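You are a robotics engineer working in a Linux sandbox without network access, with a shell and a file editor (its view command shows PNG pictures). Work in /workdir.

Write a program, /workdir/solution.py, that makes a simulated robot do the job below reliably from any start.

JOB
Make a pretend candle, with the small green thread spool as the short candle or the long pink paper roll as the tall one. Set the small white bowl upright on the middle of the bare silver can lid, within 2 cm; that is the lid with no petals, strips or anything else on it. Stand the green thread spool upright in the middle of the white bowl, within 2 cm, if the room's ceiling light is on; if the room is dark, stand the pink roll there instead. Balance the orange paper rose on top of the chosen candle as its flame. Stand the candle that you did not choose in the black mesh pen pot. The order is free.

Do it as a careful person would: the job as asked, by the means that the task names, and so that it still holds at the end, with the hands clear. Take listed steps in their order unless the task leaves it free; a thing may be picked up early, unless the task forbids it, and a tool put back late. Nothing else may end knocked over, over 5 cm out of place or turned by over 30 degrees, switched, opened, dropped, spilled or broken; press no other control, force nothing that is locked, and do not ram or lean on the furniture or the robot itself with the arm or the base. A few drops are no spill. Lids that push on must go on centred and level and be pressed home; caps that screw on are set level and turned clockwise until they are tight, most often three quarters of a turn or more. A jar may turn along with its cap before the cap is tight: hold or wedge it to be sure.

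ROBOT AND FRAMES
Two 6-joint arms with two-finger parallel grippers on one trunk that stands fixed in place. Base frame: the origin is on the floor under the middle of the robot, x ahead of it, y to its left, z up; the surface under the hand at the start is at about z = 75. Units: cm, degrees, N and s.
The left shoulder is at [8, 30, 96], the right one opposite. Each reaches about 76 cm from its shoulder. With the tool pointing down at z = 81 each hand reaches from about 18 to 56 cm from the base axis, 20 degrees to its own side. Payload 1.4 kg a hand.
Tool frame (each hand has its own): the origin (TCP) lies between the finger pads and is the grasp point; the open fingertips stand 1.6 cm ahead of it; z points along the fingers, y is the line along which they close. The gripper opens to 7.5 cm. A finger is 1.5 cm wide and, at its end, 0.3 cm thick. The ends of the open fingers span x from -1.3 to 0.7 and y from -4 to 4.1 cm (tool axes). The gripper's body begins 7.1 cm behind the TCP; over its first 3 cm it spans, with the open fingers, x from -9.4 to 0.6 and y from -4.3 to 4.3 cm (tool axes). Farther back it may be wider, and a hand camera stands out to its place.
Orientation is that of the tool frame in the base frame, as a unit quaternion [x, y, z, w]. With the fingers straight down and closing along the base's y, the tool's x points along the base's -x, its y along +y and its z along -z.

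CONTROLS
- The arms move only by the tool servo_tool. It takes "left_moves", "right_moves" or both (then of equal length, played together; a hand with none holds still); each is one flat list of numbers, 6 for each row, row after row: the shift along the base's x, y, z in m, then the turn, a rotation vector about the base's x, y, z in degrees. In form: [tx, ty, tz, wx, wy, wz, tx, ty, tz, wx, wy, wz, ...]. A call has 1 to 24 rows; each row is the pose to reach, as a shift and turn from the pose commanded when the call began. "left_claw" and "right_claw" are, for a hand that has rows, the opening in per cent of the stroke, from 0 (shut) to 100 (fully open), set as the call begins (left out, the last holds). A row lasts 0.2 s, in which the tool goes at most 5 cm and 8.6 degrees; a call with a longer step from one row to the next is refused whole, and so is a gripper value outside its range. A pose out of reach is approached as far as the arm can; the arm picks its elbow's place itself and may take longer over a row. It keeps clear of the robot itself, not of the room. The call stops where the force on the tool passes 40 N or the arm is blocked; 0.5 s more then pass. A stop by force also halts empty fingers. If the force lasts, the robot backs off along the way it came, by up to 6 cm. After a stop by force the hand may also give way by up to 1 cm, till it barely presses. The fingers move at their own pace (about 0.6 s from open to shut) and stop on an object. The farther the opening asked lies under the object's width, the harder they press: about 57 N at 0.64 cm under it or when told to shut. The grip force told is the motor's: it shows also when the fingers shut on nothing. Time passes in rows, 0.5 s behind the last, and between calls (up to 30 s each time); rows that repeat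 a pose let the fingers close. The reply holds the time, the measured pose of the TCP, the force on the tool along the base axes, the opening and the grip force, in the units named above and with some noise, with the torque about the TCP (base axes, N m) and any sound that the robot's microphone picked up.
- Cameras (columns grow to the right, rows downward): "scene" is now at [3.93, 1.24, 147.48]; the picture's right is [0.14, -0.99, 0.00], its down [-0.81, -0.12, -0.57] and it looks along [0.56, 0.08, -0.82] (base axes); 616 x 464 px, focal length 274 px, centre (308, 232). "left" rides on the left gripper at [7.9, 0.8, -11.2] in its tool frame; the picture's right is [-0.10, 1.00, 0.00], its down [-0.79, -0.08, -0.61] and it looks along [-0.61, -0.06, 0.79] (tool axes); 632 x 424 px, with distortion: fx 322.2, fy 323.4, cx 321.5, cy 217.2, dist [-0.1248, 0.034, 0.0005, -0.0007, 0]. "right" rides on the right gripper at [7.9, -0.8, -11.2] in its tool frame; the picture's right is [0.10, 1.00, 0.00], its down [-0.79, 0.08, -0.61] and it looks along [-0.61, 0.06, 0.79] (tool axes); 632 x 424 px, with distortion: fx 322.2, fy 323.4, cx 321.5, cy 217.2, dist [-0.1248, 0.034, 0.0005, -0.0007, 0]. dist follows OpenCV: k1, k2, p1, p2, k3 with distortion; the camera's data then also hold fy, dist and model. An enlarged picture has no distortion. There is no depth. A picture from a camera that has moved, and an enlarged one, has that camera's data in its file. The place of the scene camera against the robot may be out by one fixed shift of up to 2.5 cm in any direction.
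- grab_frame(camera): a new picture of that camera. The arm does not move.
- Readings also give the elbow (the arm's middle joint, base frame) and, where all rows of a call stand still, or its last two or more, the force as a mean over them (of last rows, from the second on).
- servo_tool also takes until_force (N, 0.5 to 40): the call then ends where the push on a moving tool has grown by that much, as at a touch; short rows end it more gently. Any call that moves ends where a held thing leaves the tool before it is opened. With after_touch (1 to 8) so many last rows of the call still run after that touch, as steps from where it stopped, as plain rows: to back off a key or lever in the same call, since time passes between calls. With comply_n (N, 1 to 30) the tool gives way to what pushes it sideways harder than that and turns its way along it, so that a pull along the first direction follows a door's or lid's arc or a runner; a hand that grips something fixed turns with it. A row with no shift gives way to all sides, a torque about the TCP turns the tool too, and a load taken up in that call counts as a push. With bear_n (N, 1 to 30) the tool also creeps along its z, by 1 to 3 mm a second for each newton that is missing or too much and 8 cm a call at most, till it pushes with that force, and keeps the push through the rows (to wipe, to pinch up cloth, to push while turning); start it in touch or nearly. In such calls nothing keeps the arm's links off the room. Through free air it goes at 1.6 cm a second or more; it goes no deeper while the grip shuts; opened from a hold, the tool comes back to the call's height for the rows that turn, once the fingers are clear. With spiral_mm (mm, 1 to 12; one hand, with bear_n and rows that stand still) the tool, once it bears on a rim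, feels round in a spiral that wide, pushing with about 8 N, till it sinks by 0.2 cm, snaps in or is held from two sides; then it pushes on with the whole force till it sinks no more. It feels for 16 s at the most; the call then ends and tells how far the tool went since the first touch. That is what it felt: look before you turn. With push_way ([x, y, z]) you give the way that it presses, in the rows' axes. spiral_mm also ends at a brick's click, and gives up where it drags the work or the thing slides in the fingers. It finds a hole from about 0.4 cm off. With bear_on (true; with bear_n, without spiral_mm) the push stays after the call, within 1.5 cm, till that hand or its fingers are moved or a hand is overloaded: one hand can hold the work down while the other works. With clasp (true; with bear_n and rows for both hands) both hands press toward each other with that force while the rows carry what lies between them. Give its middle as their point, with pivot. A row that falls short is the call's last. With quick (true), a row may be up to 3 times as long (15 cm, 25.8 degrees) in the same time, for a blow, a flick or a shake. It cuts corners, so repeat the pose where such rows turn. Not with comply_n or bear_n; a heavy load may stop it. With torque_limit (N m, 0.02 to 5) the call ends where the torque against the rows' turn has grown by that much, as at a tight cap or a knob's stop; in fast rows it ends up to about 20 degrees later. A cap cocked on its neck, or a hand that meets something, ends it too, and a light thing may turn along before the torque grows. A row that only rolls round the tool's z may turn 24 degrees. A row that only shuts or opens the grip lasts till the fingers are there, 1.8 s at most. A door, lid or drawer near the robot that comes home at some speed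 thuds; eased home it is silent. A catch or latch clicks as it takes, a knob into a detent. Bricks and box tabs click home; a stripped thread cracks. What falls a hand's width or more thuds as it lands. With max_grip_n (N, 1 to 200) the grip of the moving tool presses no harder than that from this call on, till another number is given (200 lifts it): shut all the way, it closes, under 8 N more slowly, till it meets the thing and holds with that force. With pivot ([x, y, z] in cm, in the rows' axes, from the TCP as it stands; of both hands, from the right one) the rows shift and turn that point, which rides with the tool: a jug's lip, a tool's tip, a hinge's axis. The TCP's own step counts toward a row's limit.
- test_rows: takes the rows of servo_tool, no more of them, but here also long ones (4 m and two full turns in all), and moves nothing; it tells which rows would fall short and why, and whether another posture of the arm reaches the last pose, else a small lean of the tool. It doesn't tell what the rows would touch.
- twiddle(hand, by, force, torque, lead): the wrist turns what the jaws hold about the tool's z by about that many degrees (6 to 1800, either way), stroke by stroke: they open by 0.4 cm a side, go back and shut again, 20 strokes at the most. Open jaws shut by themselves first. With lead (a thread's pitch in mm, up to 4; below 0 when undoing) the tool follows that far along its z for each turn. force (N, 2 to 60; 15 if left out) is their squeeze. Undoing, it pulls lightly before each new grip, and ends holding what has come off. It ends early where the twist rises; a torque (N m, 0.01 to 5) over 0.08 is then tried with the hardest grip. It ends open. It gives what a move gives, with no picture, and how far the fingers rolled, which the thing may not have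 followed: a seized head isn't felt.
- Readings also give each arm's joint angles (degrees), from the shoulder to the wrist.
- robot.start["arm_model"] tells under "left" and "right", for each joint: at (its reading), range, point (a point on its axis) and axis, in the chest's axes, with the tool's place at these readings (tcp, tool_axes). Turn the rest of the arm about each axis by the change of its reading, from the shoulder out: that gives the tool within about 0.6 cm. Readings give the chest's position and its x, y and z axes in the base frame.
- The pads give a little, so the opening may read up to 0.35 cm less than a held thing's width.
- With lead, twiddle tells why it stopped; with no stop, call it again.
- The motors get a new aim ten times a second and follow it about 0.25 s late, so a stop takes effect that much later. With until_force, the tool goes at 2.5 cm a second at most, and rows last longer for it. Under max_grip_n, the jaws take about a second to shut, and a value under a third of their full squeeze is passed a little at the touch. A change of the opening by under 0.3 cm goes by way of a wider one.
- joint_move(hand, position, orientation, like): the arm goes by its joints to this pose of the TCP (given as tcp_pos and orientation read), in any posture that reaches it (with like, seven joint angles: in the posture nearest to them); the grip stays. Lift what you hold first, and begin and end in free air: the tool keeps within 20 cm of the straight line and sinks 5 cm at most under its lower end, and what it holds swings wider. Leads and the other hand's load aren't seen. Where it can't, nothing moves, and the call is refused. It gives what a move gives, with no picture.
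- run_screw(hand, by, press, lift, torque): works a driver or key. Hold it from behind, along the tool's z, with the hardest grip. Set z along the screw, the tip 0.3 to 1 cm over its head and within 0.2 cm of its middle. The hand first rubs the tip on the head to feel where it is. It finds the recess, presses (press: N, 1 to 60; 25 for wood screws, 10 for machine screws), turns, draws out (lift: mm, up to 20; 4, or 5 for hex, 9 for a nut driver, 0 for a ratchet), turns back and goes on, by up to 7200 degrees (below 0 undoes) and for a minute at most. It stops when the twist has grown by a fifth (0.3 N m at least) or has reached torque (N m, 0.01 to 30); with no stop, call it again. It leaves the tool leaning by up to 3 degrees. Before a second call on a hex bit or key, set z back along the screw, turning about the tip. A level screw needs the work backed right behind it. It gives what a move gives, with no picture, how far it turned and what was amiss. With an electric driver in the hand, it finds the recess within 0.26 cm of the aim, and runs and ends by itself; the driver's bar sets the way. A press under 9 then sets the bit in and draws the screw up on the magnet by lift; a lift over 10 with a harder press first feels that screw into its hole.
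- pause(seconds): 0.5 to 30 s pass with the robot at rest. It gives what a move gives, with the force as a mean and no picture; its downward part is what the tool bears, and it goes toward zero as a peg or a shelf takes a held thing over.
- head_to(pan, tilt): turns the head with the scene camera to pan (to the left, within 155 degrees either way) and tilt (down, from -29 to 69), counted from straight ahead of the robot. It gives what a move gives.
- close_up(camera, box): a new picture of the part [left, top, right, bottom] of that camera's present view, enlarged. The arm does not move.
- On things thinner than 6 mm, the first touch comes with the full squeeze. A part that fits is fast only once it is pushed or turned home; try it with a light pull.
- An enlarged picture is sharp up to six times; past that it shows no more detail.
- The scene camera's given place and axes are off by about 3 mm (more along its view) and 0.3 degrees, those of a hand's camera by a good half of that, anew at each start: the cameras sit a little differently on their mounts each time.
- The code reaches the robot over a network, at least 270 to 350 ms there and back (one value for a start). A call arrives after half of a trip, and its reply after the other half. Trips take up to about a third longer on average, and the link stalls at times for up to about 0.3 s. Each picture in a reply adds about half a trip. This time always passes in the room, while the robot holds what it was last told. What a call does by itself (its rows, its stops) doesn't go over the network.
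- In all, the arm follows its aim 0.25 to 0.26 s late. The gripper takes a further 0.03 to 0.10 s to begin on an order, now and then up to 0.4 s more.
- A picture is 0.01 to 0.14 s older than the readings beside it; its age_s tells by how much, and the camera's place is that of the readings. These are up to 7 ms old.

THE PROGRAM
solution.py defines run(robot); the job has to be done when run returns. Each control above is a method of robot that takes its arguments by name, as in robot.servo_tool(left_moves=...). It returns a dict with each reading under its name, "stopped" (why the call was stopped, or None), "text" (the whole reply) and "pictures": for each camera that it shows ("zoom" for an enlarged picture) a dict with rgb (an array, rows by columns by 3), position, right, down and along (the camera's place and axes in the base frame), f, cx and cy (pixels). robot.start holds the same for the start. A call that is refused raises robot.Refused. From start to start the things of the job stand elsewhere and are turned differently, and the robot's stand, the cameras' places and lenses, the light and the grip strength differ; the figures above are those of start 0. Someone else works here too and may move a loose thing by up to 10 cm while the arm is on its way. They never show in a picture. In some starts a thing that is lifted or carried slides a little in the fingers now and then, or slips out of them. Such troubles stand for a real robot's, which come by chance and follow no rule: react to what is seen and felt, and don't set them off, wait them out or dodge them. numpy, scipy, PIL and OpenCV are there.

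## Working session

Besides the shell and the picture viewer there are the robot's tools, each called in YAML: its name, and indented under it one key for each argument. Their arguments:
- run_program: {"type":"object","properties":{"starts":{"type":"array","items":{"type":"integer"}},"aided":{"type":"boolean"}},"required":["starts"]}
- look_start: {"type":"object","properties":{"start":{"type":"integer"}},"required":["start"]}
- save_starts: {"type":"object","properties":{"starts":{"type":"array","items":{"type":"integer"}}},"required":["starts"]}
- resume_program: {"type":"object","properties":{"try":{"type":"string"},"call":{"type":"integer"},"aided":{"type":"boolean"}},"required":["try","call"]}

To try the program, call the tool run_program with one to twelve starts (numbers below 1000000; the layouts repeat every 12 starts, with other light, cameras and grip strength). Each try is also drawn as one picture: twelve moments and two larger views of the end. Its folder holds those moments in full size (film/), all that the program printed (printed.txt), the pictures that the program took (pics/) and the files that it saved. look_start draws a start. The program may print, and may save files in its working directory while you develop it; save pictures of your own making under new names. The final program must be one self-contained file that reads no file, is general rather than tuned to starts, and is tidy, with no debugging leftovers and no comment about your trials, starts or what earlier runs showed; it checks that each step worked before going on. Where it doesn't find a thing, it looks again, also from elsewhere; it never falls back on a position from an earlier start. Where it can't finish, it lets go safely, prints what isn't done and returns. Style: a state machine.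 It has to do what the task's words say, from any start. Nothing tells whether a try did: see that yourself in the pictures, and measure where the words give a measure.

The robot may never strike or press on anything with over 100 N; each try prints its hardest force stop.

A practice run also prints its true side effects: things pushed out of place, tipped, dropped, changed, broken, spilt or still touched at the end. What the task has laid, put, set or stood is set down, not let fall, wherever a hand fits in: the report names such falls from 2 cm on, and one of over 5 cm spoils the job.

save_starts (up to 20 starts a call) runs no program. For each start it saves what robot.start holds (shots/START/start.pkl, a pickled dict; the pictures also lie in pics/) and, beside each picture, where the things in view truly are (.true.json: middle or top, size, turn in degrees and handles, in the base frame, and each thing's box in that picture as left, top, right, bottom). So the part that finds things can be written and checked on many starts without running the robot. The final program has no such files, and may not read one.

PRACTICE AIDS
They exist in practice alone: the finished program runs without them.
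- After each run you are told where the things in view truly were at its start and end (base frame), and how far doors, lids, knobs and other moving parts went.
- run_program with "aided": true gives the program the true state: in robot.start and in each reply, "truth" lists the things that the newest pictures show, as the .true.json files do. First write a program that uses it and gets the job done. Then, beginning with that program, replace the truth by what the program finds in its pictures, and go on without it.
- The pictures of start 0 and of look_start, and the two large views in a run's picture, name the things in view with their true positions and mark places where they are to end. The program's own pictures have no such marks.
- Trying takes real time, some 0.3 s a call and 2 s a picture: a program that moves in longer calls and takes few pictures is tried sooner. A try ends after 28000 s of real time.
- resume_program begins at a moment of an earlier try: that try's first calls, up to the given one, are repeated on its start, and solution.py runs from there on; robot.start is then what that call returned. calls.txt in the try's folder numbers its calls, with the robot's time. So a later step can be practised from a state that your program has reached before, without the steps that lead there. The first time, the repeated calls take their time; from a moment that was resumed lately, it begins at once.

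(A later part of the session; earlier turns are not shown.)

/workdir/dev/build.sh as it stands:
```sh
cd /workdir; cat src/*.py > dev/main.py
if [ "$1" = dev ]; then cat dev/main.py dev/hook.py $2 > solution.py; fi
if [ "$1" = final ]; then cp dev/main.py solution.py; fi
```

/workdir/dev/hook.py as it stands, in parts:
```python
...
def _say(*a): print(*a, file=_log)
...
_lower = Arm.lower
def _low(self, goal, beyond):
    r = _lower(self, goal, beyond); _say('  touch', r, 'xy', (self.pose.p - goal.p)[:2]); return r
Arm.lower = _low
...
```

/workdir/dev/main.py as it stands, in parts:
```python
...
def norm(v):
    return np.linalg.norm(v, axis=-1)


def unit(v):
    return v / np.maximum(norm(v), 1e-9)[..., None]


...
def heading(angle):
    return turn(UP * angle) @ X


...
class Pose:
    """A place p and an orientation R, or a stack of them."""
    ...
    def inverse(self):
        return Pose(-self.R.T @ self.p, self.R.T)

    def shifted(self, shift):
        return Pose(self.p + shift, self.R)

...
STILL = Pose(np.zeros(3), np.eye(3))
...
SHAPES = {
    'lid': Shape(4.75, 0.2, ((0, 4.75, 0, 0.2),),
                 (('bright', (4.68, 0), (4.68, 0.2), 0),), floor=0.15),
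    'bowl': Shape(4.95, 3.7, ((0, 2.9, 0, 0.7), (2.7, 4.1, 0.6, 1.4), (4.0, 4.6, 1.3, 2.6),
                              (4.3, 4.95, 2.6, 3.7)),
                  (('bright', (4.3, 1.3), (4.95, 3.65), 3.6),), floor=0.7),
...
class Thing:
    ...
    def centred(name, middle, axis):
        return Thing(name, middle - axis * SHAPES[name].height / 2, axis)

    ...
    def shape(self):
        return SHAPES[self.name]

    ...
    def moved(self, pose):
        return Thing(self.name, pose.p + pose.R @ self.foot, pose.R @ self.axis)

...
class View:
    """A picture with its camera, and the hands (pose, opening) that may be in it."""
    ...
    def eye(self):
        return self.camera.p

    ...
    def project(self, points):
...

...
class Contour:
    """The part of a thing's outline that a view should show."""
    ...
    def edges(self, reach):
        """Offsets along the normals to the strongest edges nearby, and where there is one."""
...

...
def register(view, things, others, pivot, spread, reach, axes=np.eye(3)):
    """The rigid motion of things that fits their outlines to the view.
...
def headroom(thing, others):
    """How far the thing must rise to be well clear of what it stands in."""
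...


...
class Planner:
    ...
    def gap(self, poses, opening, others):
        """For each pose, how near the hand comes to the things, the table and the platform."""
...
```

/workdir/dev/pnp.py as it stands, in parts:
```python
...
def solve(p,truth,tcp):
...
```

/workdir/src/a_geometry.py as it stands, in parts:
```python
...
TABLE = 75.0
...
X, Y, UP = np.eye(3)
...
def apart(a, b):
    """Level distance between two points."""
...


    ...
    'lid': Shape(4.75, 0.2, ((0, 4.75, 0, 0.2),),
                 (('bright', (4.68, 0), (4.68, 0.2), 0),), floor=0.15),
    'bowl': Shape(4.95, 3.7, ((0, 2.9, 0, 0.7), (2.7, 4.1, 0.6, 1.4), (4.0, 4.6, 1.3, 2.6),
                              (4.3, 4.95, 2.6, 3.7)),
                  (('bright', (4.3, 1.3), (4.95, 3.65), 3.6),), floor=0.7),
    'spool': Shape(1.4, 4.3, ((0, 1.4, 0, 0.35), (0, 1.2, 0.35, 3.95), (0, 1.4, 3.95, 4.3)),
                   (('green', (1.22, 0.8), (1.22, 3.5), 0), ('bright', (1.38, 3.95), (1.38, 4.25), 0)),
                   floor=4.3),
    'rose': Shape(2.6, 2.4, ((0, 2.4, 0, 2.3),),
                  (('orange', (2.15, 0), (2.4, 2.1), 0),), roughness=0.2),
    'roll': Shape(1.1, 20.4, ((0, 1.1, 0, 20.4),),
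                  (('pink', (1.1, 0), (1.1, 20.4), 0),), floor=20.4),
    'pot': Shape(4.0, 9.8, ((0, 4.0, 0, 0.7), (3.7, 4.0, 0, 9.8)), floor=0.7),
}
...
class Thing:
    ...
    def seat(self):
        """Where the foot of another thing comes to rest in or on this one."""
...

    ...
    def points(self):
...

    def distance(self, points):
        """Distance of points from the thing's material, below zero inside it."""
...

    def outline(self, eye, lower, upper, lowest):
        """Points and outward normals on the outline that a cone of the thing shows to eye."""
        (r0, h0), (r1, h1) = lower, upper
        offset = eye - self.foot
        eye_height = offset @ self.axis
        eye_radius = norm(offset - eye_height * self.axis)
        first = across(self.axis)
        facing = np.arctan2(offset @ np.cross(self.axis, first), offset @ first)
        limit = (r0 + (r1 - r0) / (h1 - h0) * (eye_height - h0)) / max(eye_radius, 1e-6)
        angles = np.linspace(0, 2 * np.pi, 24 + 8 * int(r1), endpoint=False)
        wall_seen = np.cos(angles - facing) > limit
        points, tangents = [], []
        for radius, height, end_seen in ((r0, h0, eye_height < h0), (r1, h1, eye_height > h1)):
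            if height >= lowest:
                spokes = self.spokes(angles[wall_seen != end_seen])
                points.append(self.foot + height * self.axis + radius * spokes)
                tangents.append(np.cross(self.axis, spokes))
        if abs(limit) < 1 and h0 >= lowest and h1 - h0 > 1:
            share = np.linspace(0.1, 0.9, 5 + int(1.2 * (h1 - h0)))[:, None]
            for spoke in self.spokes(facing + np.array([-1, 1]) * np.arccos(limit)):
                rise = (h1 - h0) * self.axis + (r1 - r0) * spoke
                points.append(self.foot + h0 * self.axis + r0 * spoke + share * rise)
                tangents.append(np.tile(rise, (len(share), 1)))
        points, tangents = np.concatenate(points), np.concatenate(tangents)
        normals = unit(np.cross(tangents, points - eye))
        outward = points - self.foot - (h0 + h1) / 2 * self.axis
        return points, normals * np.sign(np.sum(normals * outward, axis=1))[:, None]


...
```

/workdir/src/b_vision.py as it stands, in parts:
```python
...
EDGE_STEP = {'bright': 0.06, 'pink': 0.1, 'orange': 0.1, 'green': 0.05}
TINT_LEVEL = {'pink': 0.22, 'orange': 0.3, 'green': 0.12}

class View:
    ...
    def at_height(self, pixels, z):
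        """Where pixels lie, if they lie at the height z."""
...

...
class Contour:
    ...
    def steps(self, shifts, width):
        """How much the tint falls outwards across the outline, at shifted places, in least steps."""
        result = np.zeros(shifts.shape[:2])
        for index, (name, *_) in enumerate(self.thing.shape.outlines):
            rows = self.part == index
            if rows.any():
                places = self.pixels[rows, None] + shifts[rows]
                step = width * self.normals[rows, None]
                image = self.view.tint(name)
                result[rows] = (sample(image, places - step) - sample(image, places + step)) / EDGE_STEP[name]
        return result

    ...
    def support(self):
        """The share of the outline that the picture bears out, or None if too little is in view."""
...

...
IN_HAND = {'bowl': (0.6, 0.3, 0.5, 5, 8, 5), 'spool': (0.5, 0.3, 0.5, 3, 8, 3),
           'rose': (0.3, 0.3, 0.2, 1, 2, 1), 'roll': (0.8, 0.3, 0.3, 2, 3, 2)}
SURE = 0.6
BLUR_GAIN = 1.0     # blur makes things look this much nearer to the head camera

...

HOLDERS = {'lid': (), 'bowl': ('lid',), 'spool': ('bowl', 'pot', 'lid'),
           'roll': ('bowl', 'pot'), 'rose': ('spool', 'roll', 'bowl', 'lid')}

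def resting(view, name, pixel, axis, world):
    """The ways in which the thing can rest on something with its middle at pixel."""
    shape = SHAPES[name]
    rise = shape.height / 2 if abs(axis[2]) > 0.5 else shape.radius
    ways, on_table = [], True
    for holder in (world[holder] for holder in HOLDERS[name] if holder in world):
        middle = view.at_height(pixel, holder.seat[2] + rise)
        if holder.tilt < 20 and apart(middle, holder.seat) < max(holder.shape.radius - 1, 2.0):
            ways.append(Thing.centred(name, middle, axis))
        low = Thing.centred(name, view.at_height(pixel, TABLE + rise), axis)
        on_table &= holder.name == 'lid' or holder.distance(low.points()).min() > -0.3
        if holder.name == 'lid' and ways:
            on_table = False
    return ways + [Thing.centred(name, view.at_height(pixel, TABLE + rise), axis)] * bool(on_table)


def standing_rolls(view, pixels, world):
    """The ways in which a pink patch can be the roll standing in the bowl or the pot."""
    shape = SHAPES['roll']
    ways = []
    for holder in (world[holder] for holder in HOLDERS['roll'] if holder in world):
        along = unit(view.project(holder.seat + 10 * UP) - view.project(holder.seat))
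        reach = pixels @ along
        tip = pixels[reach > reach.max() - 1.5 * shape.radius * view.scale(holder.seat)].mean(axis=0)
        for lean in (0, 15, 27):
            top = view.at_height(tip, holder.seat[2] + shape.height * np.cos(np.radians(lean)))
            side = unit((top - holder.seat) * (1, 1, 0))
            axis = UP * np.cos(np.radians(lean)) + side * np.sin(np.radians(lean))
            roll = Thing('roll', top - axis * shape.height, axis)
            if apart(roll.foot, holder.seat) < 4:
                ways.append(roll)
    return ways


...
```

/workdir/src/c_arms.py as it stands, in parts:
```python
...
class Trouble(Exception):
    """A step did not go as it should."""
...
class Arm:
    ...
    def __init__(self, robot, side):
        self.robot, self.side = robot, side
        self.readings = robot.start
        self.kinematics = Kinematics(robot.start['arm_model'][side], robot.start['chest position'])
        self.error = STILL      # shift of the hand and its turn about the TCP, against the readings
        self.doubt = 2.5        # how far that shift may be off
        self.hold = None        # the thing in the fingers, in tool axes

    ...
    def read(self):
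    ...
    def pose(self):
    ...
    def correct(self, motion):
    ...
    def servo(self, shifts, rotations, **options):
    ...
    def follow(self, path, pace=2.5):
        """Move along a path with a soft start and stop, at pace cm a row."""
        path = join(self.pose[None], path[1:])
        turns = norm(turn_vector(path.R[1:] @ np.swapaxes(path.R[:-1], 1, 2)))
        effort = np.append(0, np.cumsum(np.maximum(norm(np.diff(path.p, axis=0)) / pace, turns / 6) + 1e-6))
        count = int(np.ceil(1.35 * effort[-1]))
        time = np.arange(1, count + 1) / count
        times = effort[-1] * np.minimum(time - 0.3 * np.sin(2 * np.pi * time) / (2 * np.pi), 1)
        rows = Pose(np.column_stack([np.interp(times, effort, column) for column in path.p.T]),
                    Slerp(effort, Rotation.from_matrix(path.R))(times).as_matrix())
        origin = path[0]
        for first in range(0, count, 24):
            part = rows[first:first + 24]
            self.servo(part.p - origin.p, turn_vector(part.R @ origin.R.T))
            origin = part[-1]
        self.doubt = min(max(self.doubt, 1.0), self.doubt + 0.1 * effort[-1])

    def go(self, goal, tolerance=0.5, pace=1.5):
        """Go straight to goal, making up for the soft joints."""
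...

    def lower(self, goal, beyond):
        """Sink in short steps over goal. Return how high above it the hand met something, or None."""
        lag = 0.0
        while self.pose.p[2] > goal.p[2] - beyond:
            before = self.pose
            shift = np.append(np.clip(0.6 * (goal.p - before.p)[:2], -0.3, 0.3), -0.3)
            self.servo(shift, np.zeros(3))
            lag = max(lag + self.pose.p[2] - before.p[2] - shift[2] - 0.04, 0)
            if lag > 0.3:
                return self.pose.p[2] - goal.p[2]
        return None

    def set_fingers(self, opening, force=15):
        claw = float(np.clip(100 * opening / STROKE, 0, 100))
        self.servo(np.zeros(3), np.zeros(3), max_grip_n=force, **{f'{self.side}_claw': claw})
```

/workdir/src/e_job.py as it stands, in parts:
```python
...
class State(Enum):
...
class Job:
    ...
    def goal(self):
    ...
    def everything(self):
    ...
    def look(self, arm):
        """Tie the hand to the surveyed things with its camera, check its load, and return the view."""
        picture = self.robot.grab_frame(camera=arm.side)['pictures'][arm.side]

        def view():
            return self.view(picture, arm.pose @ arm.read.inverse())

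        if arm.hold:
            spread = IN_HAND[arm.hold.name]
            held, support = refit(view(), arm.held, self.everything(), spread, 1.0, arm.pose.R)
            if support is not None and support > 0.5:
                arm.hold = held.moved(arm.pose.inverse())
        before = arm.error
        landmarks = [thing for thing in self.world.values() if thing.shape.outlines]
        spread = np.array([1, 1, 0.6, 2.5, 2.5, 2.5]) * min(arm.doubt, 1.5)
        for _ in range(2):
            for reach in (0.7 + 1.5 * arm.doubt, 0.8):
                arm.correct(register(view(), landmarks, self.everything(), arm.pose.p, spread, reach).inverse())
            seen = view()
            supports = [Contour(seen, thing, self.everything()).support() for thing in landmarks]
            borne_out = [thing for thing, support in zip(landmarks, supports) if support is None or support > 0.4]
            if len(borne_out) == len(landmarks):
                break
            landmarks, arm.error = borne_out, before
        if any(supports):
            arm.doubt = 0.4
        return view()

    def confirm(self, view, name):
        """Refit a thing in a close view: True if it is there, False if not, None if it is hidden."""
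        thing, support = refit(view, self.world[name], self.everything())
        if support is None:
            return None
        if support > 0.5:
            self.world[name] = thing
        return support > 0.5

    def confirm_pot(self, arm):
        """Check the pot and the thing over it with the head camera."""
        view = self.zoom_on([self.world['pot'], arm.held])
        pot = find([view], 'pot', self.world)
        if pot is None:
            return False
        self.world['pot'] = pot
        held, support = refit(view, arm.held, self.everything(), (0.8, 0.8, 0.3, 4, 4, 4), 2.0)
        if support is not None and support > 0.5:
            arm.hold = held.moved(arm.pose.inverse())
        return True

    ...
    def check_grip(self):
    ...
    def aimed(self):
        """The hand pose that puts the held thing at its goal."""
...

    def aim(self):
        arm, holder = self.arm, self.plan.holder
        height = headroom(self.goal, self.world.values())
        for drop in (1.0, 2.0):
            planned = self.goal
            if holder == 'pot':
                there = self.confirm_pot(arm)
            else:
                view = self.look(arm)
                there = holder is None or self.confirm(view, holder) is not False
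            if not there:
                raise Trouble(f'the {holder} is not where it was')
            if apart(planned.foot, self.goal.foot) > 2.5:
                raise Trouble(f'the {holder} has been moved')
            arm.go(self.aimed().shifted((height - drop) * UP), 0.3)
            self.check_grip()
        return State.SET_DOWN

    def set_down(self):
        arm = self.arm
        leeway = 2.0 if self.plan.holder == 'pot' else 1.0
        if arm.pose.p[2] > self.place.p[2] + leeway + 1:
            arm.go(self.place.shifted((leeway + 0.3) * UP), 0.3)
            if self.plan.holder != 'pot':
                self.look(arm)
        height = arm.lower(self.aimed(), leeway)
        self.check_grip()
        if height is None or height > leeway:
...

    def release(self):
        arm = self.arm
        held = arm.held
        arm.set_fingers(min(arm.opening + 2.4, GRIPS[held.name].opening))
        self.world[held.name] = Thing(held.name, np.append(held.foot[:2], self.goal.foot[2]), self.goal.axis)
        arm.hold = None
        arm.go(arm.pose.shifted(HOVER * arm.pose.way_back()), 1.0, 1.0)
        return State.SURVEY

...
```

```bash
cd /workdir; cat > dev/vl.py <<'E'
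import sys,pickle,glob; sys.path.insert(0,'/workdir/dev')
import main as m, numpy as np, cv2
np.set_printoptions(suppress=True,linewidth=200,precision=2)
def view(d):
    R=d['cam'][1]
    pic=dict(rgb=d['rgb'],position=d['cam'][0],right=R[:,0],down=R[:,1],along=R[:,2],f=d['focal'][0],fy=d['focal'][1],cx=d['centre'][0]+.5,cy=d['centre'][1]+.5,dist=d['dist'])
    return m.View(pic,m.STILL,[(m.Pose(p,R),o) for p,R,o in d['hands']])
def things(d): return [m.Thing(*t) for t in d['things']]
def true(d):
    W={}
    for n,t in d['truth'].items():
        c=np.array(t['centre']); flat=n=='roll' and t['tilt']==0
        if flat and abs(c[2]-76.1)<.12: W[n]=m.Thing.centred(n,c,m.heading(t['yaw']))
        elif n!='roll' and t['tilt']==0 and t['foot_top_z'][0] in (75.0,75.1,75.2): W[n]=m.Thing(n,np.r_[c[:2],75+(0.17 if t['foot_top_z'][0]>75 else 0)],m.UP)
    return W
def shift(v,mo):
    v.camera=mo@v.camera; v.hands=[(mo@p,o) for p,o in v.hands]
def load(pat):
    for f in sorted(glob.glob(pat+'/views.pkl')):
        for i,d in enumerate(pickle.load(open(f,'rb'))): yield f.split('/')[-2],i,d
E
cat > dev/cal.py <<'E'
from vl import *
import dataclasses
D=[]
for run,i,d in load(sys.argv[1]):
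    W=true(d); est={t.name:t for t in things(d)}
    if 'lid' not in W or 'lid' not in est: continue
    v=view(d); off=est['lid'].foot-W['lid'].foot; shift(v,m.STILL.shifted(-off))
    hand=v.eye[2]<130
    occ=[t.moved(m.STILL.shifted(-off)) for t in est.values() if t.name not in W]
    L=[t for t in W.values() if t.name!='pot' and t.name in est and m.norm(est[t.name].middle-off-t.middle)<1 and not(hand and min(m.norm(p.p-t.middle) for p,o in v.hands)<7 and min(o for p,o in v.hands)<3.3)]
    allt=list(W.values())+occ
    if sum(m.Contour(v,t,allt).usable for t in L)>=3: D.append((v,L,allt,hand))
print(len(D),sum(d[3] for d in D))
keys=[(n,k,j) for n in('lid','bowl','spool','rose','roll') for k in range(len(m.SHAPES[n].outlines)) for j in range(4)]+[(t,'px',h) for t in m.EDGE_STEP for h in(0,1)]
ix={k:i for i,k in enumerate(keys)}
H=np.eye(len(keys))*1/0.3**2; g=np.zeros(len(keys))
for v,L,allt,hand in D:
    piv=v.eye
    for r in(1,.5): shift(v,m.register(v,L,allt,piv,(1,1,1,2,2,2) if hand else (1,1,1,.3,.3,.3),r).inverse())
    rows=[]
    for t in L:
        c=m.Contour(v,t,allt)
        if not c.usable: continue
        o,f=c.edges(2.5*c.noise+1); n=len(o)
        def sl(mv): return np.sum((v.project(c.points+.01*mv)-c.pixels)*c.normals,axis=1)/.01
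        Jp=np.column_stack([sl(a) for a in np.eye(3)]+[sl(np.radians(np.cross(a,c.points-piv))) for a in np.eye(3)])
        Js=np.zeros((n,len(keys))); h=(c.points-t.foot)@t.axis; sp=m.unit(c.points-t.foot-h[:,None]*t.axis)
        for k,(tint,(r0,h0),(r1,h1),_) in enumerate(t.shape.outlines):
            s=(h-h0)/(h1-h0); on=c.part==k
            for j,col in enumerate((sl(sp)*(1-s),sl(t.axis)*(1-s),sl(sp)*s,sl(t.axis)*s)): Js[on,ix[t.name,k,j]]=col[on]
            Js[on,ix[tint,'px',int(hand)]]=1
        w=f*min(1,12/n)/(c.noise**2+o**2+(0.05*c.scale)**2)
        rows.append(np.column_stack([Jp,Js,o,w]))
    T=np.concatenate(rows); J=T[:,:-2];o=T[:,-2];w=T[:,-1]
    A=J.T*w@J; b=J.T*w@o; A[:6,:6]+=np.diag(1/np.square((1,1,1,2,2,2) if hand else (1,1,1,.3,.3,.3)))
    K=A[6:,:6]@np.linalg.inv(A[:6,:6]); H+=A[6:,6:]-K@A[:6,6:]; g+=b[6:]-K@b[:6]
x=np.linalg.solve(H,g); sd=np.sqrt(np.diag(np.linalg.inv(H)))
for n in('lid','bowl','spool','rose','roll'):
    for k,o in enumerate(m.SHAPES[n].outlines):
        i=ix[n,k,0]; print(n,o[0],np.r_[o[1],o[2]],'->',np.r_[o[1],o[2]]+x[i:i+4],'sd',sd[i:i+4])
for t in m.EDGE_STEP: print(t,'px scene/hand',x[ix[t,'px',0]:][:2],sd[ix[t,'px',0]:][:2])
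E
cd dev; python3 cal.py '/workdir/runs/01[01]_start*'; cd ..; grep -h '  look' runs/011_start*/dev.txt | grep -v hold | awk -F'[{}]' '{n=split($2,a,","); if(n>=4) print $1}' | cut -c7- | paste - - -
```

```text
80 35
lid bright [4.68 0.   4.68 0.2 ] -> [4.68 0.04 4.69 0.09] sd [0.02 0.03 0.02 0.04]
bowl bright [4.3  1.3  4.95 3.65] -> [4.3  1.3  4.98 3.55] sd [0.3  0.3  0.01 0.03]
spool green [1.22 0.8  1.22 3.5 ] -> [1.22 0.81 1.3  3.5 ] sd [0.03 0.06 0.04 0.3 ]
spool bright [1.38 3.95 1.38 4.25] -> [1.37 3.91 1.38 4.19] sd [0.03 0.06 0.03 0.06]
rose orange [2.15 0.   2.4  2.1 ] -> [ 2.18 -0.11  2.6   1.97] sd [0.04 0.06 0.04 0.06]
roll pink [ 1.1  0.   1.1 20.4] -> [ 1.12  0.    1.12 20.41] sd [0.02 0.03 0.02 0.02]
bright px scene/hand [0.19 0.34] [0.11 0.18]
pink px scene/hand [0.76 0.34] [0.14 0.21]
orange px scene/hand [ 0.33 -0.11] [0.21 0.24]
green px scene/hand [-0.13  0.02] [0.2  0.28]
 12 err [ 1.01  1.82 -0.15] [-1.3  1.2  1.5] 	 13 err [ 0.96  1.85 -0.07] [-1.1  1.   1.5] 	 21 err [ 0.99  1.16 -0.06] [-0.7  0.4 -1. ] 
 35 err [ 1.15  1.   -0.75] [ 1.7 -1.8 -1.2] 	 36 err [ 1.07  1.17 -0.74] [ 2.  -1.9 -1.1] 	 12 err [-1.41 -1.66  0.59] [-0.7 -3.3 -0.8] 
 13 err [-1.3  -1.6   0.61] [-0.7 -2.6 -0.8] 	 21 err [-1.43 -0.92 -0.04] [ 3.4 -0.3 -4.1] 	 35 err [-2.16 -1.31 -0.94] [ 3.9 -3.4 -5.7] 
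 36 err [-2.11 -1.15 -0.99] [ 3.6 -4.  -6.2] 	 4 err [-1.36  0.73 -0.05] [0.8 0.7 0.9] 	 12 err [-1.34  0.56 -0.11] [0.2 1.8 0.7] 
 13 err [-1.38  0.6  -0.12] [0.2 1.7 0.7] 	 12 err [ 1.59  2.15 -0.62] [ 2.6 -0.9 -2.2] 	 13 err [ 1.49  2.05 -0.58] [ 2.7 -0.9 -2.4] 
```

```bash
cd /workdir; python3 - <<'E'
import re
def sub(f,a,b):
    s=open(f).read(); assert a in s,(f,a); open(f,'w').write(s.replace(a,b))
g='src/a_geometry.py'; v='src/b_vision.py'; c='src/c_arms.py'; e='src/e_job.py'
sub(g,"(4.68, 0), (4.68, 0.2), 0)","(4.68, 0.03), (4.68, 0.12), 0)")
sub(g,"(4.3, 1.3), (4.95, 3.65), 3.6)","(4.3, 1.3), (4.98, 3.55), 3.5)")
sub(g,"(1.22, 0.8), (1.22, 3.5), 0), ('bright', (1.38, 3.95), (1.38, 4.25), 0))","(1.22, 0.8), (1.27, 3.5), 0), ('bright', (1.38, 3.9), (1.38, 4.2), 0))")
sub(g,"(2.15, 0), (2.4, 2.1), 0)","(2.15, 0), (2.55, 2.0), 0)")
sub(g,"('pink', (1.1, 0), (1.1, 20.4), 0)","('pink', (1.12, 0), (1.12, 20.4), 0)")
sub(g,"((0, 4.0, 0, 0.7), (3.7, 4.0, 0, 9.8)), floor=0.7)","((0, 4.0, 0, 0.4), (3.7, 4.0, 0, 9.8)), floor=0.4)")
sub(g,"""    def outline(self, eye""","""    def gap(self, other):
        return min(self.distance(other.points()).min(), other.distance(self.points()).min())

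    def outline(self, eye""")
sub(v,"TINT_LEVEL =","BLOOM = {'bright': 0.25, 'pink': 0.6, 'orange': 0.1, 'green': 0.0}     # pixels by which a tint spreads\nTINT_LEVEL =")
sub(v,"places = self.pixels[rows, None] + shifts[rows]","places = (self.pixels + BLOOM[name] * self.normals)[rows, None] + shifts[rows]")
s=open(v).read()
i=s.index("    ways, on_table = [], True"); j=s.index("def standing_rolls")
s=s[:i]+'''    holders = [world[holder] for holder in HOLDERS[name] if holder in world]
    ways = [Thing.centred(name, view.at_height(pixel, TABLE + rise), axis)]
    for holder in holders:
        middle = view.at_height(pixel, holder.seat[2] + rise)
        if holder.tilt < 20 and apart(middle, holder.seat) < max(holder.shape.radius - 1, 2.0):
            ways = ways[holder.name == 'lid':] + [Thing.centred(name, middle, axis)]
    return [way for way in ways if all(way.gap(holder) > -0.25 for holder in holders)]


'''+s[j:]
s=s.replace("'spool': ('bowl', 'pot', 'lid'),","'spool': ('lid', 'bowl', 'pot'),").replace("'rose': ('spool', 'roll', 'bowl', 'lid')","'rose': ('lid', 'bowl', 'spool', 'roll')")
s=s.replace("'roll': (0.8, 0.3, 0.3, 2, 3, 2)","'roll': (0.5, 0.3, 0.3, 1, 1.5, 2)")
open(v,'w').write(s)
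s=open(c).read()
i=s.index("    def lower("); j=s.index("    def set_fingers")
s=s[:i]+'''    def lower(self, goal, leeway, beyond):
        """Sink onto goal in ever shorter steps; return whether the hand met something there.

        It counts as met when it stops following within leeway above goal. It goes no more than beyond below.
        """
        lag = shortfall = 0.0
        while self.pose.p[2] > goal.p[2] - beyond:
            before = self.pose.p
            step = np.clip((before[2] - goal.p[2] - leeway) / 2, 0.25, 1.5)
            self.servo(np.append(np.clip(0.6 * (goal.p - before)[:2], -0.3, 0.3), -step), np.zeros(3))
            short = self.pose.p[2] - before[2] + step
            lag, shortfall = max(0.6 * lag + short - 0.03, 0), shortfall + short
            if lag > 0.25 and self.pose.p[2] < goal.p[2] + leeway:
                return True
            if shortfall > 2.2:
                raise Trouble(f'something holds the {self.side} hand up')
        return False

'''+s[j:]
s=s.replace("""        self.doubt = 2.5        # how far that shift may be off
""","""        self.known_error = None     # the error at the last look that showed it well
""")
s=s.replace("        self.doubt = min(max(self.doubt, 1.0), self.doubt + 0.1 * effort[-1])\n","")
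open(c,'w').write(s)
s=open(e).read()
i=s.index("        before = arm.error\n"); j=s.index("    def confirm(self")
s=s[:i]+'''        known = [other.known_error for other in self.arms if other.known_error]
        if arm.known_error:
            expected, spread, reach = arm.known_error, (0.4, 0.4, 0.25, 1.2, 1.2, 1.2), 2.0
        elif known:
            expected, spread, reach = STILL.shifted(known[0].p), (0.8, 0.8, 0.4, 2, 2, 2), 3.5
        else:
            expected, spread, reach = STILL, (2, 2, 0.6, 2, 2, 2), 5.0
        landmarks = [thing for thing in self.world.values() if thing.shape.outlines]
        while True:
            arm.error = expected
            for within in (reach, 0.8):
                arm.correct(register(view(), landmarks, self.everything(), arm.pose.p, spread, within).inverse())
            seen = view()
            supports = [Contour(seen, thing, self.everything()).support() for thing in landmarks]
            worst = min((support for support in supports if support is not None), default=1)
            if worst > 0.4:
                break
            del landmarks[supports.index(worst)]
        places = [thing.middle for thing, support in zip(landmarks, supports) if support]
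        if any(apart(a, b) > 8 for a, b in product(places, places)):
            arm.known_error = arm.error
        return seen

'''+s[j:]
i=s.index("    def aim(self):"); j=s.index("    def release(self)")
s=s[:i]+'''    def aim(self):
        arm, holder = self.arm, self.plan.holder
        height = headroom(self.goal, self.world.values()) - 1.5 if holder == 'pot' else 2.0
        for _ in range(2):
            planned = self.goal
            if holder == 'pot':
                there = self.confirm_pot(arm)
            else:
                view = self.look(arm)
                there = holder is None or self.confirm(view, holder) is not False
            if not there or apart(planned.foot, self.goal.foot) > 2.5:
                raise Trouble(f'the {holder} is not where it was')
            over = self.aimed()
            arm.go(Pose(np.append(over.p[:2], arm.pose.p[2]), over.R), 0.7)
            arm.go(over.shifted(height * UP), 0.4)
            self.check_grip()
        return State.SET_DOWN

    def set_down(self):
        if self.plan.holder != 'pot':
            self.arm.lower(self.place, 0.5, 0.05)
        elif not self.arm.lower(self.place, 1.2, 2.0):
            raise Trouble('the floor of the pot was not felt')
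        self.check_grip()
        return State.RELEASE

'''+s[j:]
s=s.replace("(0.8, 0.8, 0.3, 4, 4, 4), 2.0)","(0.7, 0.7, 0.3, 3, 3, 3), 2.0)")
open(e,'w').write(s)
sub('dev/hook.py',"""def _low(self, goal, beyond):
    r = _lower(self, goal, beyond); _say('  touch', r, 'xy', (self.pose.p - goal.p)[:2]); return r""","""def _low(self, goal, *a):
    r = _lower(self, goal, *a); _say('  touch', r, self.pose.p - goal.p); return r""")
E
sh dev/build.sh; python3 dev/t2.py | cut -c1-220
```

```text
0 [0.4 1.4] 0.1 bowl[ 0. -0.] lid[-0.  0.] spool[ 0. -0.] rose[ 0.  -0.1] roll[-0.  0.] pot[-0.4  0. ] {'lid': -0.8, 'bowl': 0.4, 'roll': 0.5, 'spool': -1.0} 1.7 [0.28, 0.08] 0 0.78
1 [0.4 1.4] -1.0 bowl[-0.  -0.5] lid[ 0. -0.] spool[ 0.1 -0.3] rose[-0.1  0.2] roll[0.2 0. ] pot[-0.2  0.3] {'lid': -0.7, 'bowl': 0.2, 'roll': 0.8, 'spool': -1.2} 1.5 [0.29, 0.12] 0 0.84
2 [-2.  -0.8] -0.8 bowl[-0.2 -0.2] lid[-0.  0.] spool[ 0.1 -0.2] rose[0.  0.1] roll[ 0.3 -0. ] pot[-0.2  0.7] {'lid': -0.5, 'bowl': 0.4, 'roll': 0.9, 'spool': -0.7} 1.8 [0.25, 0.08] 0 0.77
3 [-1.4  0.4] -0.4 bowl[-0.1 -0.2] lid[-0. -0.] spool[ 0.  -0.2] rose[0.2 0.1] roll[0.2 0. ] pot[-0.1  0.2] {'lid': -0.7, 'bowl': 0.2, 'roll': 0.5, 'spool': -0.5} 1.3 [0.26, 0.11] 0 0.81
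4 [0.6 1.8] -0.4 bowl[-0.  -0.1] lid[-0.  0.] spool[ 0.2 -0. ] rose[ 0.  -0.1] roll[0.2 0.1] pot[-0.2  0.2] {'lid': -0.5, 'bowl': 0.4, 'roll': 0.6, 'spool': -0.6} 1.4 [0.21, 0.12] 0 0.65
5 [-2.2  0.9] -1.2 bowl[ 0.1 -0.5] lid[-0.1 -0.1] spool[ 0.4 -0.3] rose[-0.2  0.1] roll[0.2 0.3] pot[-0.2  0.3] {'lid': -0.6, 'bowl': 0.5, 'roll': 0.9, 'spool': -0.2} 1.6 [0.24, 0.08] 0 0.65
6 [0.8 0.5] -0.7 bowl[-0.2 -0.2] lid[-0.1 -0. ] spool[ 0.  -0.2] rose[-0.   0.2] roll[0.1 0. ] pot[0.  0.4] {'lid': -0.4, 'bowl': 0.3, 'roll': 0.7, 'spool': -0.6} 1.8 [0.25, 0.08] 0 0.77
7 [-0.7 -1.5] -0.7 bowl[-0.1 -0.1] lid[0.1 0.1] spool[ 0.1 -0.1] rose[ 0.  -0.1] roll[-0.   0.3] pot[-0.3  0.7] {'lid': -2.1, 'bowl': 0.1, 'roll': 0.6, 'spool': -0.8} 1.8 [0.31, 0.1] 0 0.77
8 [-2.1  0.1] -0.2 bowl[-0.  -0.1] lid[ 0. -0.] spool[ 0. -0.] rose[-0.1  0.1] roll[0.1 0. ] pot[-0.1  0.1] {'lid': -2.0, 'bowl': 0.1, 'roll': 0.3, 'spool': -0.6} 1.7 [0.27, 0.08] 0 0.84
9 [-1.   0.9] -0.5 bowl[-0.1 -0.1] lid[0. 0.] spool[ 0.1 -0.1] rose[-0. -0.] roll[0.  0.2] pot[-0.3  0.5] {'lid': -0.3, 'bowl': 0.3, 'roll': 0.3, 'spool': -0.5} 1.3 [0.29, 0.08] 0 0.69
10 [-0.3 -0.1] -0.5 bowl[ 0.  -0.2] lid[-0. -0.] spool[ 0.1 -0.1] rose[-0.2  0. ] roll[0.1 0. ] pot[-0.3  0.3] {'lid': -0.6, 'bowl': 0.2, 'roll': 0.0, 'spool': -0.7} 1.6 [0.29, 0.11] 0 0.69
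11 [ 1.  -0.8] -0.0 bowl[ 0.1 -0. ] lid[0.  0.1] spool[0.1 0. ] rose[-0.2 -0.1] roll[-0.   0.1] pot[-0.5 -0.1] {'lid': -0.1, 'bowl': 0.2, 'roll': 0.6, 'spool': -1.2} 1.3 [0.22, 0.12] 0 0.81
```

```bash
cd /workdir; sed -i 's/^BLUR_GAIN = 1.0 /BLUR_GAIN = 0.4 /; s/^SURE = 0.6/SURE = 0.55/' src/b_vision.py; sh dev/build.sh dev
cat > dev/sum.py <<'E'
import sys,glob,pickle,numpy as np,re
for d in sorted(glob.glob('/workdir/runs/'+sys.argv[1]+'_start*'),key=lambda d:int(d.split('start')[1])):
    try: T=pickle.load(open(d+'/views.pkl','rb'))[-1]['truth']
    except Exception as e: print(d,e); continue
    t=open(d+'/dev.txt').read(); s=d.split('/')[-1]
    if T:
        c={n:np.array(T[n]['centre']) for n in T}; f=lambda a,b:'%.1f'%np.linalg.norm((c[a]-c[b])[:2])
        s+=f" bowl {f('bowl','lid')} spool {f('spool','bowl')} rose {f('rose','spool')} z{c['rose'][2]} t{T['rose']['tilt']} roll {f('roll','pot')} t{T['roll']['tilt']}"
    print(s,'touch',[(a[0],b.split()[-1]) for a,b in re.findall(r'touch (\w+) \[(.*?)\s*\]',t)],'troubles',t.count('TROUBLE'))
E
```

```text
(no output)
```

run_program:
  starts: [5,6,7,8,9,10,11]
  aided: true

```text
start 5: the program ran to its end; ended at 320 s after 181 calls; force stops 0; side effects: none; picture: runs/012_start5/film.png
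truly, at the start (base frame, cm): bowl middle [39.5, 27.9, 76.9], turned -24.0 degrees; bare can lid middle [48.3, 7.7, 75.1], turned 164.0 degrees; thread spool middle [27.4, 22.7, 77.1], turned 7.0 degrees; bead bowl top [39.5, 27.9, 75.7], turned -24.0 degrees; paper rose middle [50.8, -7.8, 76.2], turned 101.0 degrees; paper roll middle [35.8, -16.5, 76.1], turned 99.0 degrees; pen pot middle [45.4, -21.9, 79.9], turned 62.0 degrees; water bowl middle [39.0, 56.0, 77.8], turned -90.0 degrees; paper sheet middle [67.0, -27.0, 75.1]; glue gun middle [72.1, 40.4, 83.8], turned 10.0 degrees; battery pack middle [70.0, 40.0, 76.1], turned 10.0 degrees; sponge middle [57.5, 60.0, 76.6]; paper sheet middle [68.3, -9.9, 75.0]; paper scrap middle [72.4, 15.0, 79.0]; wiping cloth middle [74.9, 20.3, 75.1]; can lid with two petals middle [76.0, -16.9, 79.1], turned -90.0 degrees
truly, at the end (base frame, cm): bowl middle [48.8, 8.2, 77.0], turned -38.0 degrees; bare can lid middle [48.3, 7.7, 75.1], turned 164.0 degrees; thread spool middle [49.3, 8.3, 78.0], turned -36.0 degrees; bead bowl top [48.8, 8.2, 75.9], turned -38.0 degrees; paper rose middle [49.2, 8.0, 81.3], turned 90.0 degrees; paper roll middle [45.4, -22.0, 85.6], turned 63.0 degrees; pen pot middle [45.4, -21.9, 79.9], turned 62.0 degrees; water bowl middle [39.0, 56.0, 77.8], turned -90.0 degrees; sponge middle [57.5, 60.0, 76.6]
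truly, parts that move: hot glue stick slides from 0 (shut) to 44 (open) mm: 0 at the start, 0 to 0 on the way, 0 at the end; glue gun switch slides from 0 (shut) to 12 (open) mm: 0 at the start, 0 to 0 on the way, 0 at the end
The room is lit, so the spool is the candle.
Moving the bowl to the lid with the left hand.
Moving the spool to the bowl with the right hand.
Moving the rose to the spool with the right hand.
Moving the roll to the pot with the right hand.
The candle is made and the spare one stands in the pen pot.

start 6: the program ran to its end; ended at 321 s after 175 calls; force stops 0; side effects: none; picture: runs/012_start6/film.png
truly, at the start (base frame, cm): bowl middle [44.0, 26.0, 76.9], turned 133.0 degrees; bare can lid middle [43.9, 11.0, 75.1], turned -98.0 degrees; thread spool middle [30.9, 21.5, 77.1], turned 153.0 degrees; bead bowl top [44.0, 26.0, 75.7], turned 133.0 degrees; paper rose middle [35.8, -20.9, 76.2], turned 117.0 degrees; paper roll middle [27.5, -4.3, 76.1], turned -45.0 degrees; pen pot middle [32.7, -29.9, 79.9], turned 2.0 degrees; water bowl middle [34.0, 51.0, 77.8], turned -90.0 degrees; glue gun middle [67.1, 35.4, 83.8], turned 10.0 degrees; paper sheet middle [62.0, -32.0, 75.1]; battery pack middle [65.0, 35.0, 76.1], turned 10.0 degrees; sponge middle [52.5, 55.0, 76.6]; paper sheet middle [63.3, -14.9, 75.0]; can lid with two petals middle [71.0, -21.9, 79.1], turned -90.0 degrees; ruler middle [73.5, -30.4, 79.1], turned -121.0 degrees; paper scrap middle [67.4, 10.0, 79.0]
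truly, at the end (base frame, cm): bowl middle [44.2, 11.2, 77.0], turned 112.0 degrees; bare can lid middle [43.9, 11.0, 75.1], turned -98.0 degrees; thread spool middle [44.6, 11.4, 78.0], turned 145.0 degrees; bead bowl top [44.2, 11.2, 75.9], turned 112.0 degrees; paper rose middle [44.5, 11.5, 81.3], turned -173.0 degrees; paper roll middle [33.1, -30.4, 85.6], turned -24.0 degrees; pen pot middle [32.7, -29.9, 79.9], turned 2.0 degrees; water bowl middle [34.0, 51.0, 77.8], turned -90.0 degrees; sponge middle [52.5, 55.0, 76.6]; glue gun middle [67.1, 35.4, 83.8], turned 10.0 degrees
truly, parts that move: hot glue stick slides from 0 (shut) to 44 (open) mm: 0 at the start, 0 to 0 on the way, 0 at the end; glue gun switch slides from 0 (shut) to 12 (open) mm: 0 at the start, 0 to 0 on the way, 0 at the end; glue gun trigger slides from 0 (shut) to 10 (open) mm: -0 at the start, -0 to -0 on the way, -0 at the end
The room is lit, so the spool is the candle.
Moving the bowl to the lid with the left hand.
Moving the spool to the bowl with the right hand.
Moving the rose to the spool with the left hand.
Moving the roll to the pot with the left hand.
The candle is made and the spare one stands in the pen pot.

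start 7: the program ran to its end; ended at 556 s after 328 calls; force stops 0; side effects: none; picture: runs/012_start7/film.png
truly, at the start (base frame, cm): bowl middle [51.2, 8.4, 76.9], turned 164.0 degrees; bare can lid middle [35.0, -3.2, 75.1], turned 97.0 degrees; thread spool middle [38.9, 10.3, 77.1], turned -50.0 degrees; bead bowl top [51.2, 8.4, 75.7], turned 164.0 degrees; paper rose middle [45.6, -7.3, 76.2], turned -64.0 degrees; paper roll middle [34.6, -23.0, 76.1], turned -162.0 degrees; pen pot middle [44.3, -41.2, 79.9], turned -160.0 degrees; hot glue stick middle [63.1, 33.8, 88.4], slid to 0.0 (shut 0.0, open 4.4); water bowl middle [39.0, 51.0, 77.8], turned -90.0 degrees; paper sheet middle [67.0, -32.0, 75.1]; glue gun middle [72.1, 35.4, 83.8], turned 10.0 degrees; sponge middle [57.5, 55.0, 76.6]; battery pack middle [70.0, 35.0, 76.1], turned 10.0 degrees; paper sheet middle [68.3, -14.9, 75.0]; can lid with two petals middle [76.0, -21.9, 79.1], turned -90.0 degrees; paper scrap middle [72.4, 10.0, 79.0]
truly, at the end (base frame, cm): bowl middle [35.1, -3.2, 77.0], turned 7.0 degrees; bare can lid middle [35.0, -3.1, 75.1], turned 97.0 degrees; thread spool middle [34.9, -3.4, 78.0], turned -176.0 degrees; bead bowl top [35.1, -3.2, 75.9], turned 7.0 degrees; paper rose middle [45.6, -7.3, 76.2], turned -64.0 degrees; paper roll middle [46.0, -49.3, 85.6], turned -33.0 degrees; pen pot middle [44.7, -48.4, 79.9], turned -163.0 degrees; water bowl middle [39.0, 51.0, 77.8], turned -90.0 degrees; sponge middle [57.5, 55.0, 76.6]
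truly, parts that move: hot glue stick slides from 0 (shut) to 44 (open) mm: 0 at the start, 0 to 0 on the way, 0 at the end
The room is lit, so the spool is the candle.
Moving the bowl to the lid with the left hand.
Moving the bowl to the lid with the left hand.
Trouble while in AIM: the lid is not where it was
Moving the spool to the bowl with the left hand.
Moving the bowl to the lid with the left hand.
Moving the bowl to the lid with the left hand.
Moving the bowl to the lid with the left hand.
Moving the bowl to the lid with the left hand.
Moving the roll to the pot with the right hand.
Not done: the bowl is not on or in the lid.
Not done: the rose is not on or in the spool.

start 8: the program ran to its end; ended at 305 s after 168 calls; force stops 0; side effects: none; picture: runs/012_start8/film.png
truly, at the start (base frame, cm): bowl middle [50.6, 22.5, 76.9], turned 2.0 degrees; bare can lid middle [36.3, 2.6, 75.1], turned -80.0 degrees; thread spool middle [41.6, 21.3, 77.1], turned -76.0 degrees; bead bowl top [50.6, 22.5, 75.7], turned 2.0 degrees; paper rose middle [50.9, -11.5, 76.2], turned 70.0 degrees; paper roll middle [32.3, -22.3, 76.1], turned 114.0 degrees; pen pot middle [46.0, -33.0, 79.9], turned 144.0 degrees; hot glue stick middle [63.1, 33.8, 88.4], slid to 0.0 (shut 0.0, open 4.4); water bowl middle [39.0, 51.0, 77.8], turned -90.0 degrees; paper sheet middle [67.0, -32.0, 75.1]; glue gun middle [72.1, 35.4, 83.8], turned 10.0 degrees; battery pack middle [70.0, 35.0, 76.1], turned 10.0 degrees; sponge middle [57.5, 55.0, 76.6]; paper sheet middle [68.3, -14.9, 75.0]; can lid with two petals middle [76.0, -21.9, 79.1], turned -90.0 degrees; paper scrap middle [72.4, 10.0, 79.0]
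truly, at the end (base frame, cm): bowl middle [36.8, 2.4, 77.0], turned -35.0 degrees; bare can lid middle [36.3, 2.6, 75.1], turned -80.0 degrees; thread spool middle [37.1, 2.1, 78.0], turned -107.0 degrees; bead bowl top [36.8, 2.4, 75.9], turned -35.0 degrees; paper rose middle [37.0, 2.1, 81.3], turned 61.0 degrees; paper roll middle [46.2, -32.8, 85.6], turned 112.0 degrees; pen pot middle [46.0, -33.0, 79.9], turned 145.0 degrees; water bowl middle [39.0, 51.0, 77.8], turned -90.0 degrees; sponge middle [57.5, 55.0, 76.6]
truly, parts that move: hot glue stick slides from 0 (shut) to 44 (open) mm: 0 at the start, 0 to 0 on the way, 0 at the end; glue gun switch slides from 0 (shut) to 12 (open) mm: 0 at the start, 0 to 0 on the way, 0 at the end
The room is lit, so the spool is the candle.
Moving the bowl to the lid with the left hand.
Moving the spool to the bowl with the left hand.
Moving the rose to the spool with the right hand.
Moving the roll to the pot with the right hand.
The candle is made and the spare one stands in the pen pot.

start 9: the program ran to its end; ended at 476 s after 262 calls; force stops 0; side effects: none; picture: runs/012_start9/film.png
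truly, at the start (base frame, cm): bowl middle [46.5, 16.2, 76.9], turned -21.0 degrees; bare can lid middle [35.6, 1.4, 75.1], turned 127.0 degrees; thread spool middle [26.5, 16.8, 77.1], turned -121.0 degrees; bead bowl top [46.5, 16.2, 75.7], turned -21.0 degrees; paper rose middle [49.3, -5.5, 76.2], turned 56.0 degrees; paper roll middle [36.7, -25.6, 76.1], turned -47.0 degrees; pen pot middle [45.1, -43.1, 79.9], turned -116.0 degrees; hot glue stick middle [63.1, 33.8, 88.4], slid to 0.0 (shut 0.0, open 4.4); water bowl middle [39.0, 51.0, 77.8], turned -90.0 degrees; paper sheet middle [67.0, -32.0, 75.1]; glue gun middle [72.1, 35.4, 83.8], turned 10.0 degrees; sponge middle [57.5, 55.0, 76.6]; battery pack middle [70.0, 35.0, 76.1], turned 10.0 degrees; paper sheet middle [68.3, -14.9, 75.0]; can lid with two petals middle [76.0, -21.9, 79.1], turned -90.0 degrees; paper scrap middle [72.4, 10.0, 79.0]
truly, at the end (base frame, cm): bowl middle [36.1, 1.0, 77.0], turned -102.0 degrees; bare can lid middle [36.1, 1.2, 75.1], turned 131.0 degrees; thread spool middle [36.0, 0.9, 78.0], turned 178.0 degrees; paper rose middle [36.0, 0.7, 81.3], turned 45.0 degrees; paper roll middle [45.9, -43.5, 85.6], turned -6.0 degrees; pen pot middle [45.1, -43.1, 79.9], turned -116.0 degrees; water bowl middle [39.0, 51.0, 77.8], turned -90.0 degrees; hot glue stick middle [63.1, 33.8, 88.4], slid to 0.0 (shut 0.0, open 4.4); sponge middle [57.5, 55.0, 76.6]
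truly, parts that move: hot glue stick slides from 0 (shut) to 44 (open) mm: 0 at the start, 0 to 0 on the way, 0 at the end; glue gun switch slides from 0 (shut) to 12 (open) mm: 0 at the start, 0 to 0 on the way, 0 at the end; glue gun trigger slides from 0 (shut) to 10 (open) mm: -0 at the start, -0 to -0 on the way, -0 at the end
The room is lit, so the spool is the candle.
Moving the bowl to the lid with the left hand.
Moving the spool to the bowl with the right hand.
Moving the bowl to the lid with the right hand.
Trouble while in AIM: the lid is not where it was
Moving the bowl to the lid with the left hand.
Moving the rose to the spool with the right hand.
Moving the roll to the pot with the right hand.
The candle is made and the spare one stands in the pen pot.

start 10: the program ran to its end; ended at 298 s after 168 calls; force stops 0; side effects: none; picture: runs/012_start10/film.png
truly, at the start (base frame, cm): bowl middle [36.3, 23.5, 76.9], turned -96.0 degrees; bare can lid middle [45.6, 6.7, 75.1], turned -64.0 degrees; thread spool middle [28.7, 6.5, 77.1], turned 50.0 degrees; bead bowl top [36.3, 23.5, 75.7], turned -96.0 degrees; paper rose middle [48.3, -12.3, 76.2], turned 180.0 degrees; paper roll middle [32.9, -11.4, 76.1], turned -8.0 degrees; pen pot middle [39.9, -27.2, 79.9], turned -170.0 degrees; water bowl middle [39.0, 56.0, 77.8], turned -90.0 degrees; glue gun switch middle [67.0, 39.5, 90.7], slid to 0.0 (shut 0.0, open 1.2); paper sheet middle [67.0, -27.0, 75.1]; glue gun middle [72.1, 40.4, 83.8], turned 10.0 degrees; battery pack middle [70.0, 40.0, 76.1], turned 10.0 degrees; sponge middle [57.5, 60.0, 76.6]; paper scrap middle [72.4, 15.0, 79.0]; paper sheet middle [68.3, -9.9, 75.0]; wiping cloth middle [74.9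, 20.3, 75.1]
truly, at the end (base frame, cm): bowl middle [45.3, 6.8, 77.0], turned -127.0 degrees; bare can lid middle [45.6, 6.7, 75.1], turned -65.0 degrees; thread spool middle [45.5, 6.8, 78.0], turned 50.0 degrees; bead bowl top [45.3, 6.8, 75.9], turned -127.0 degrees; paper rose middle [45.4, 6.8, 81.3], turned -161.0 degrees; paper roll middle [40.6, -27.4, 85.6], turned 158.0 degrees; pen pot middle [39.9, -27.2, 79.9], turned -170.0 degrees; water bowl middle [39.0, 56.0, 77.8], turned -90.0 degrees; hot glue stick middle [63.1, 38.8, 88.4], slid to 0.0 (shut 0.0, open 4.4); sponge middle [57.5, 60.0, 76.6]
truly, parts that move: glue gun switch slides from 0 (shut) to 12 (open) mm: 0 at the start, 0 to 0 on the way, 0 at the end; hot glue stick slides from 0 (shut) to 44 (open) mm: 0 at the start, 0 to 0 on the way, 0 at the end
The room is lit, so the spool is the candle.
Moving the bowl to the lid with the left hand.
Moving the spool to the bowl with the right hand.
Moving the rose to the spool with the right hand.
Moving the roll to the pot with the right hand.
The candle is made and the spare one stands in the pen pot.

start 11: the program ran to its end; ended at 292 s after 175 calls; force stops 0; side effects: none; picture: runs/012_start11/film.png
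truly, at the start (base frame, cm): bowl middle [42.9, 37.6, 76.9], turned 33.0 degrees; bare can lid middle [37.4, 9.7, 75.1], turned -72.0 degrees; thread spool middle [43.5, 21.6, 77.1], turned -53.0 degrees; bead bowl top [42.9, 37.6, 75.7], turned 33.0 degrees; paper rose middle [43.8, -3.6, 76.2], turned 165.0 degrees; paper roll middle [27.0, -7.0, 76.1], turned -87.0 degrees; pen pot middle [38.0, -18.4, 79.9], turned 75.0 degrees; glue gun switch middle [62.0, 44.5, 90.7], slid to 0.0 (shut 0.0, open 1.2); paper sheet middle [62.0, -22.0, 75.1]; glue gun middle [67.1, 45.4, 83.8], turned 10.0 degrees; paper scrap middle [67.4, 20.0, 79.0]; water bowl middle [34.0, 61.0, 77.8], turned -90.0 degrees; wiping cloth middle [69.9, 25.3, 75.1]; paper scrap middle [69.2, 17.5, 79.0]; tassel stand middle [72.2, 16.7, 83.8], turned -90.0 degrees; ruler middle [73.5, -20.4, 79.1], turned -121.0 degrees
truly, at the end (base frame, cm): bowl middle [37.4, 9.8, 77.0], turned 17.0 degrees; bare can lid middle [37.4, 9.7, 75.1], turned -72.0 degrees; thread spool middle [37.8, 9.4, 78.0], turned -63.0 degrees; bead bowl top [37.4, 9.8, 75.9], turned 17.0 degrees; paper rose middle [38.0, 9.7, 81.3], turned 174.0 degrees; paper roll middle [37.3, -18.0, 85.6], turned -46.0 degrees; pen pot middle [38.0, -18.4, 79.9], turned 75.0 degrees; water bowl middle [34.0, 61.0, 77.8], turned -90.0 degrees; glue gun middle [67.1, 45.4, 83.8], turned 10.0 degrees; sponge middle [52.5, 65.0, 76.6]
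truly, parts that move: glue gun switch slides from 0 (shut) to 12 (open) mm: 0 at the start, 0 to 0 on the way, 0 at the end; hot glue stick slides from 0 (shut) to 44 (open) mm: 0 at the start, 0 to 0 on the way, 0 at the end; glue gun trigger slides from 0 (shut) to 10 (open) mm: -0 at the start, -0 to -0 on the way, -0 at the end
The room is lit, so the spool is the candle.
Moving the bowl to the lid with the left hand.
Moving the spool to the bowl with the left hand.
Moving the rose to the spool with the left hand.
Moving the roll to the pot with the right hand.
The candle is made and the spare one stands in the pen pot.
```

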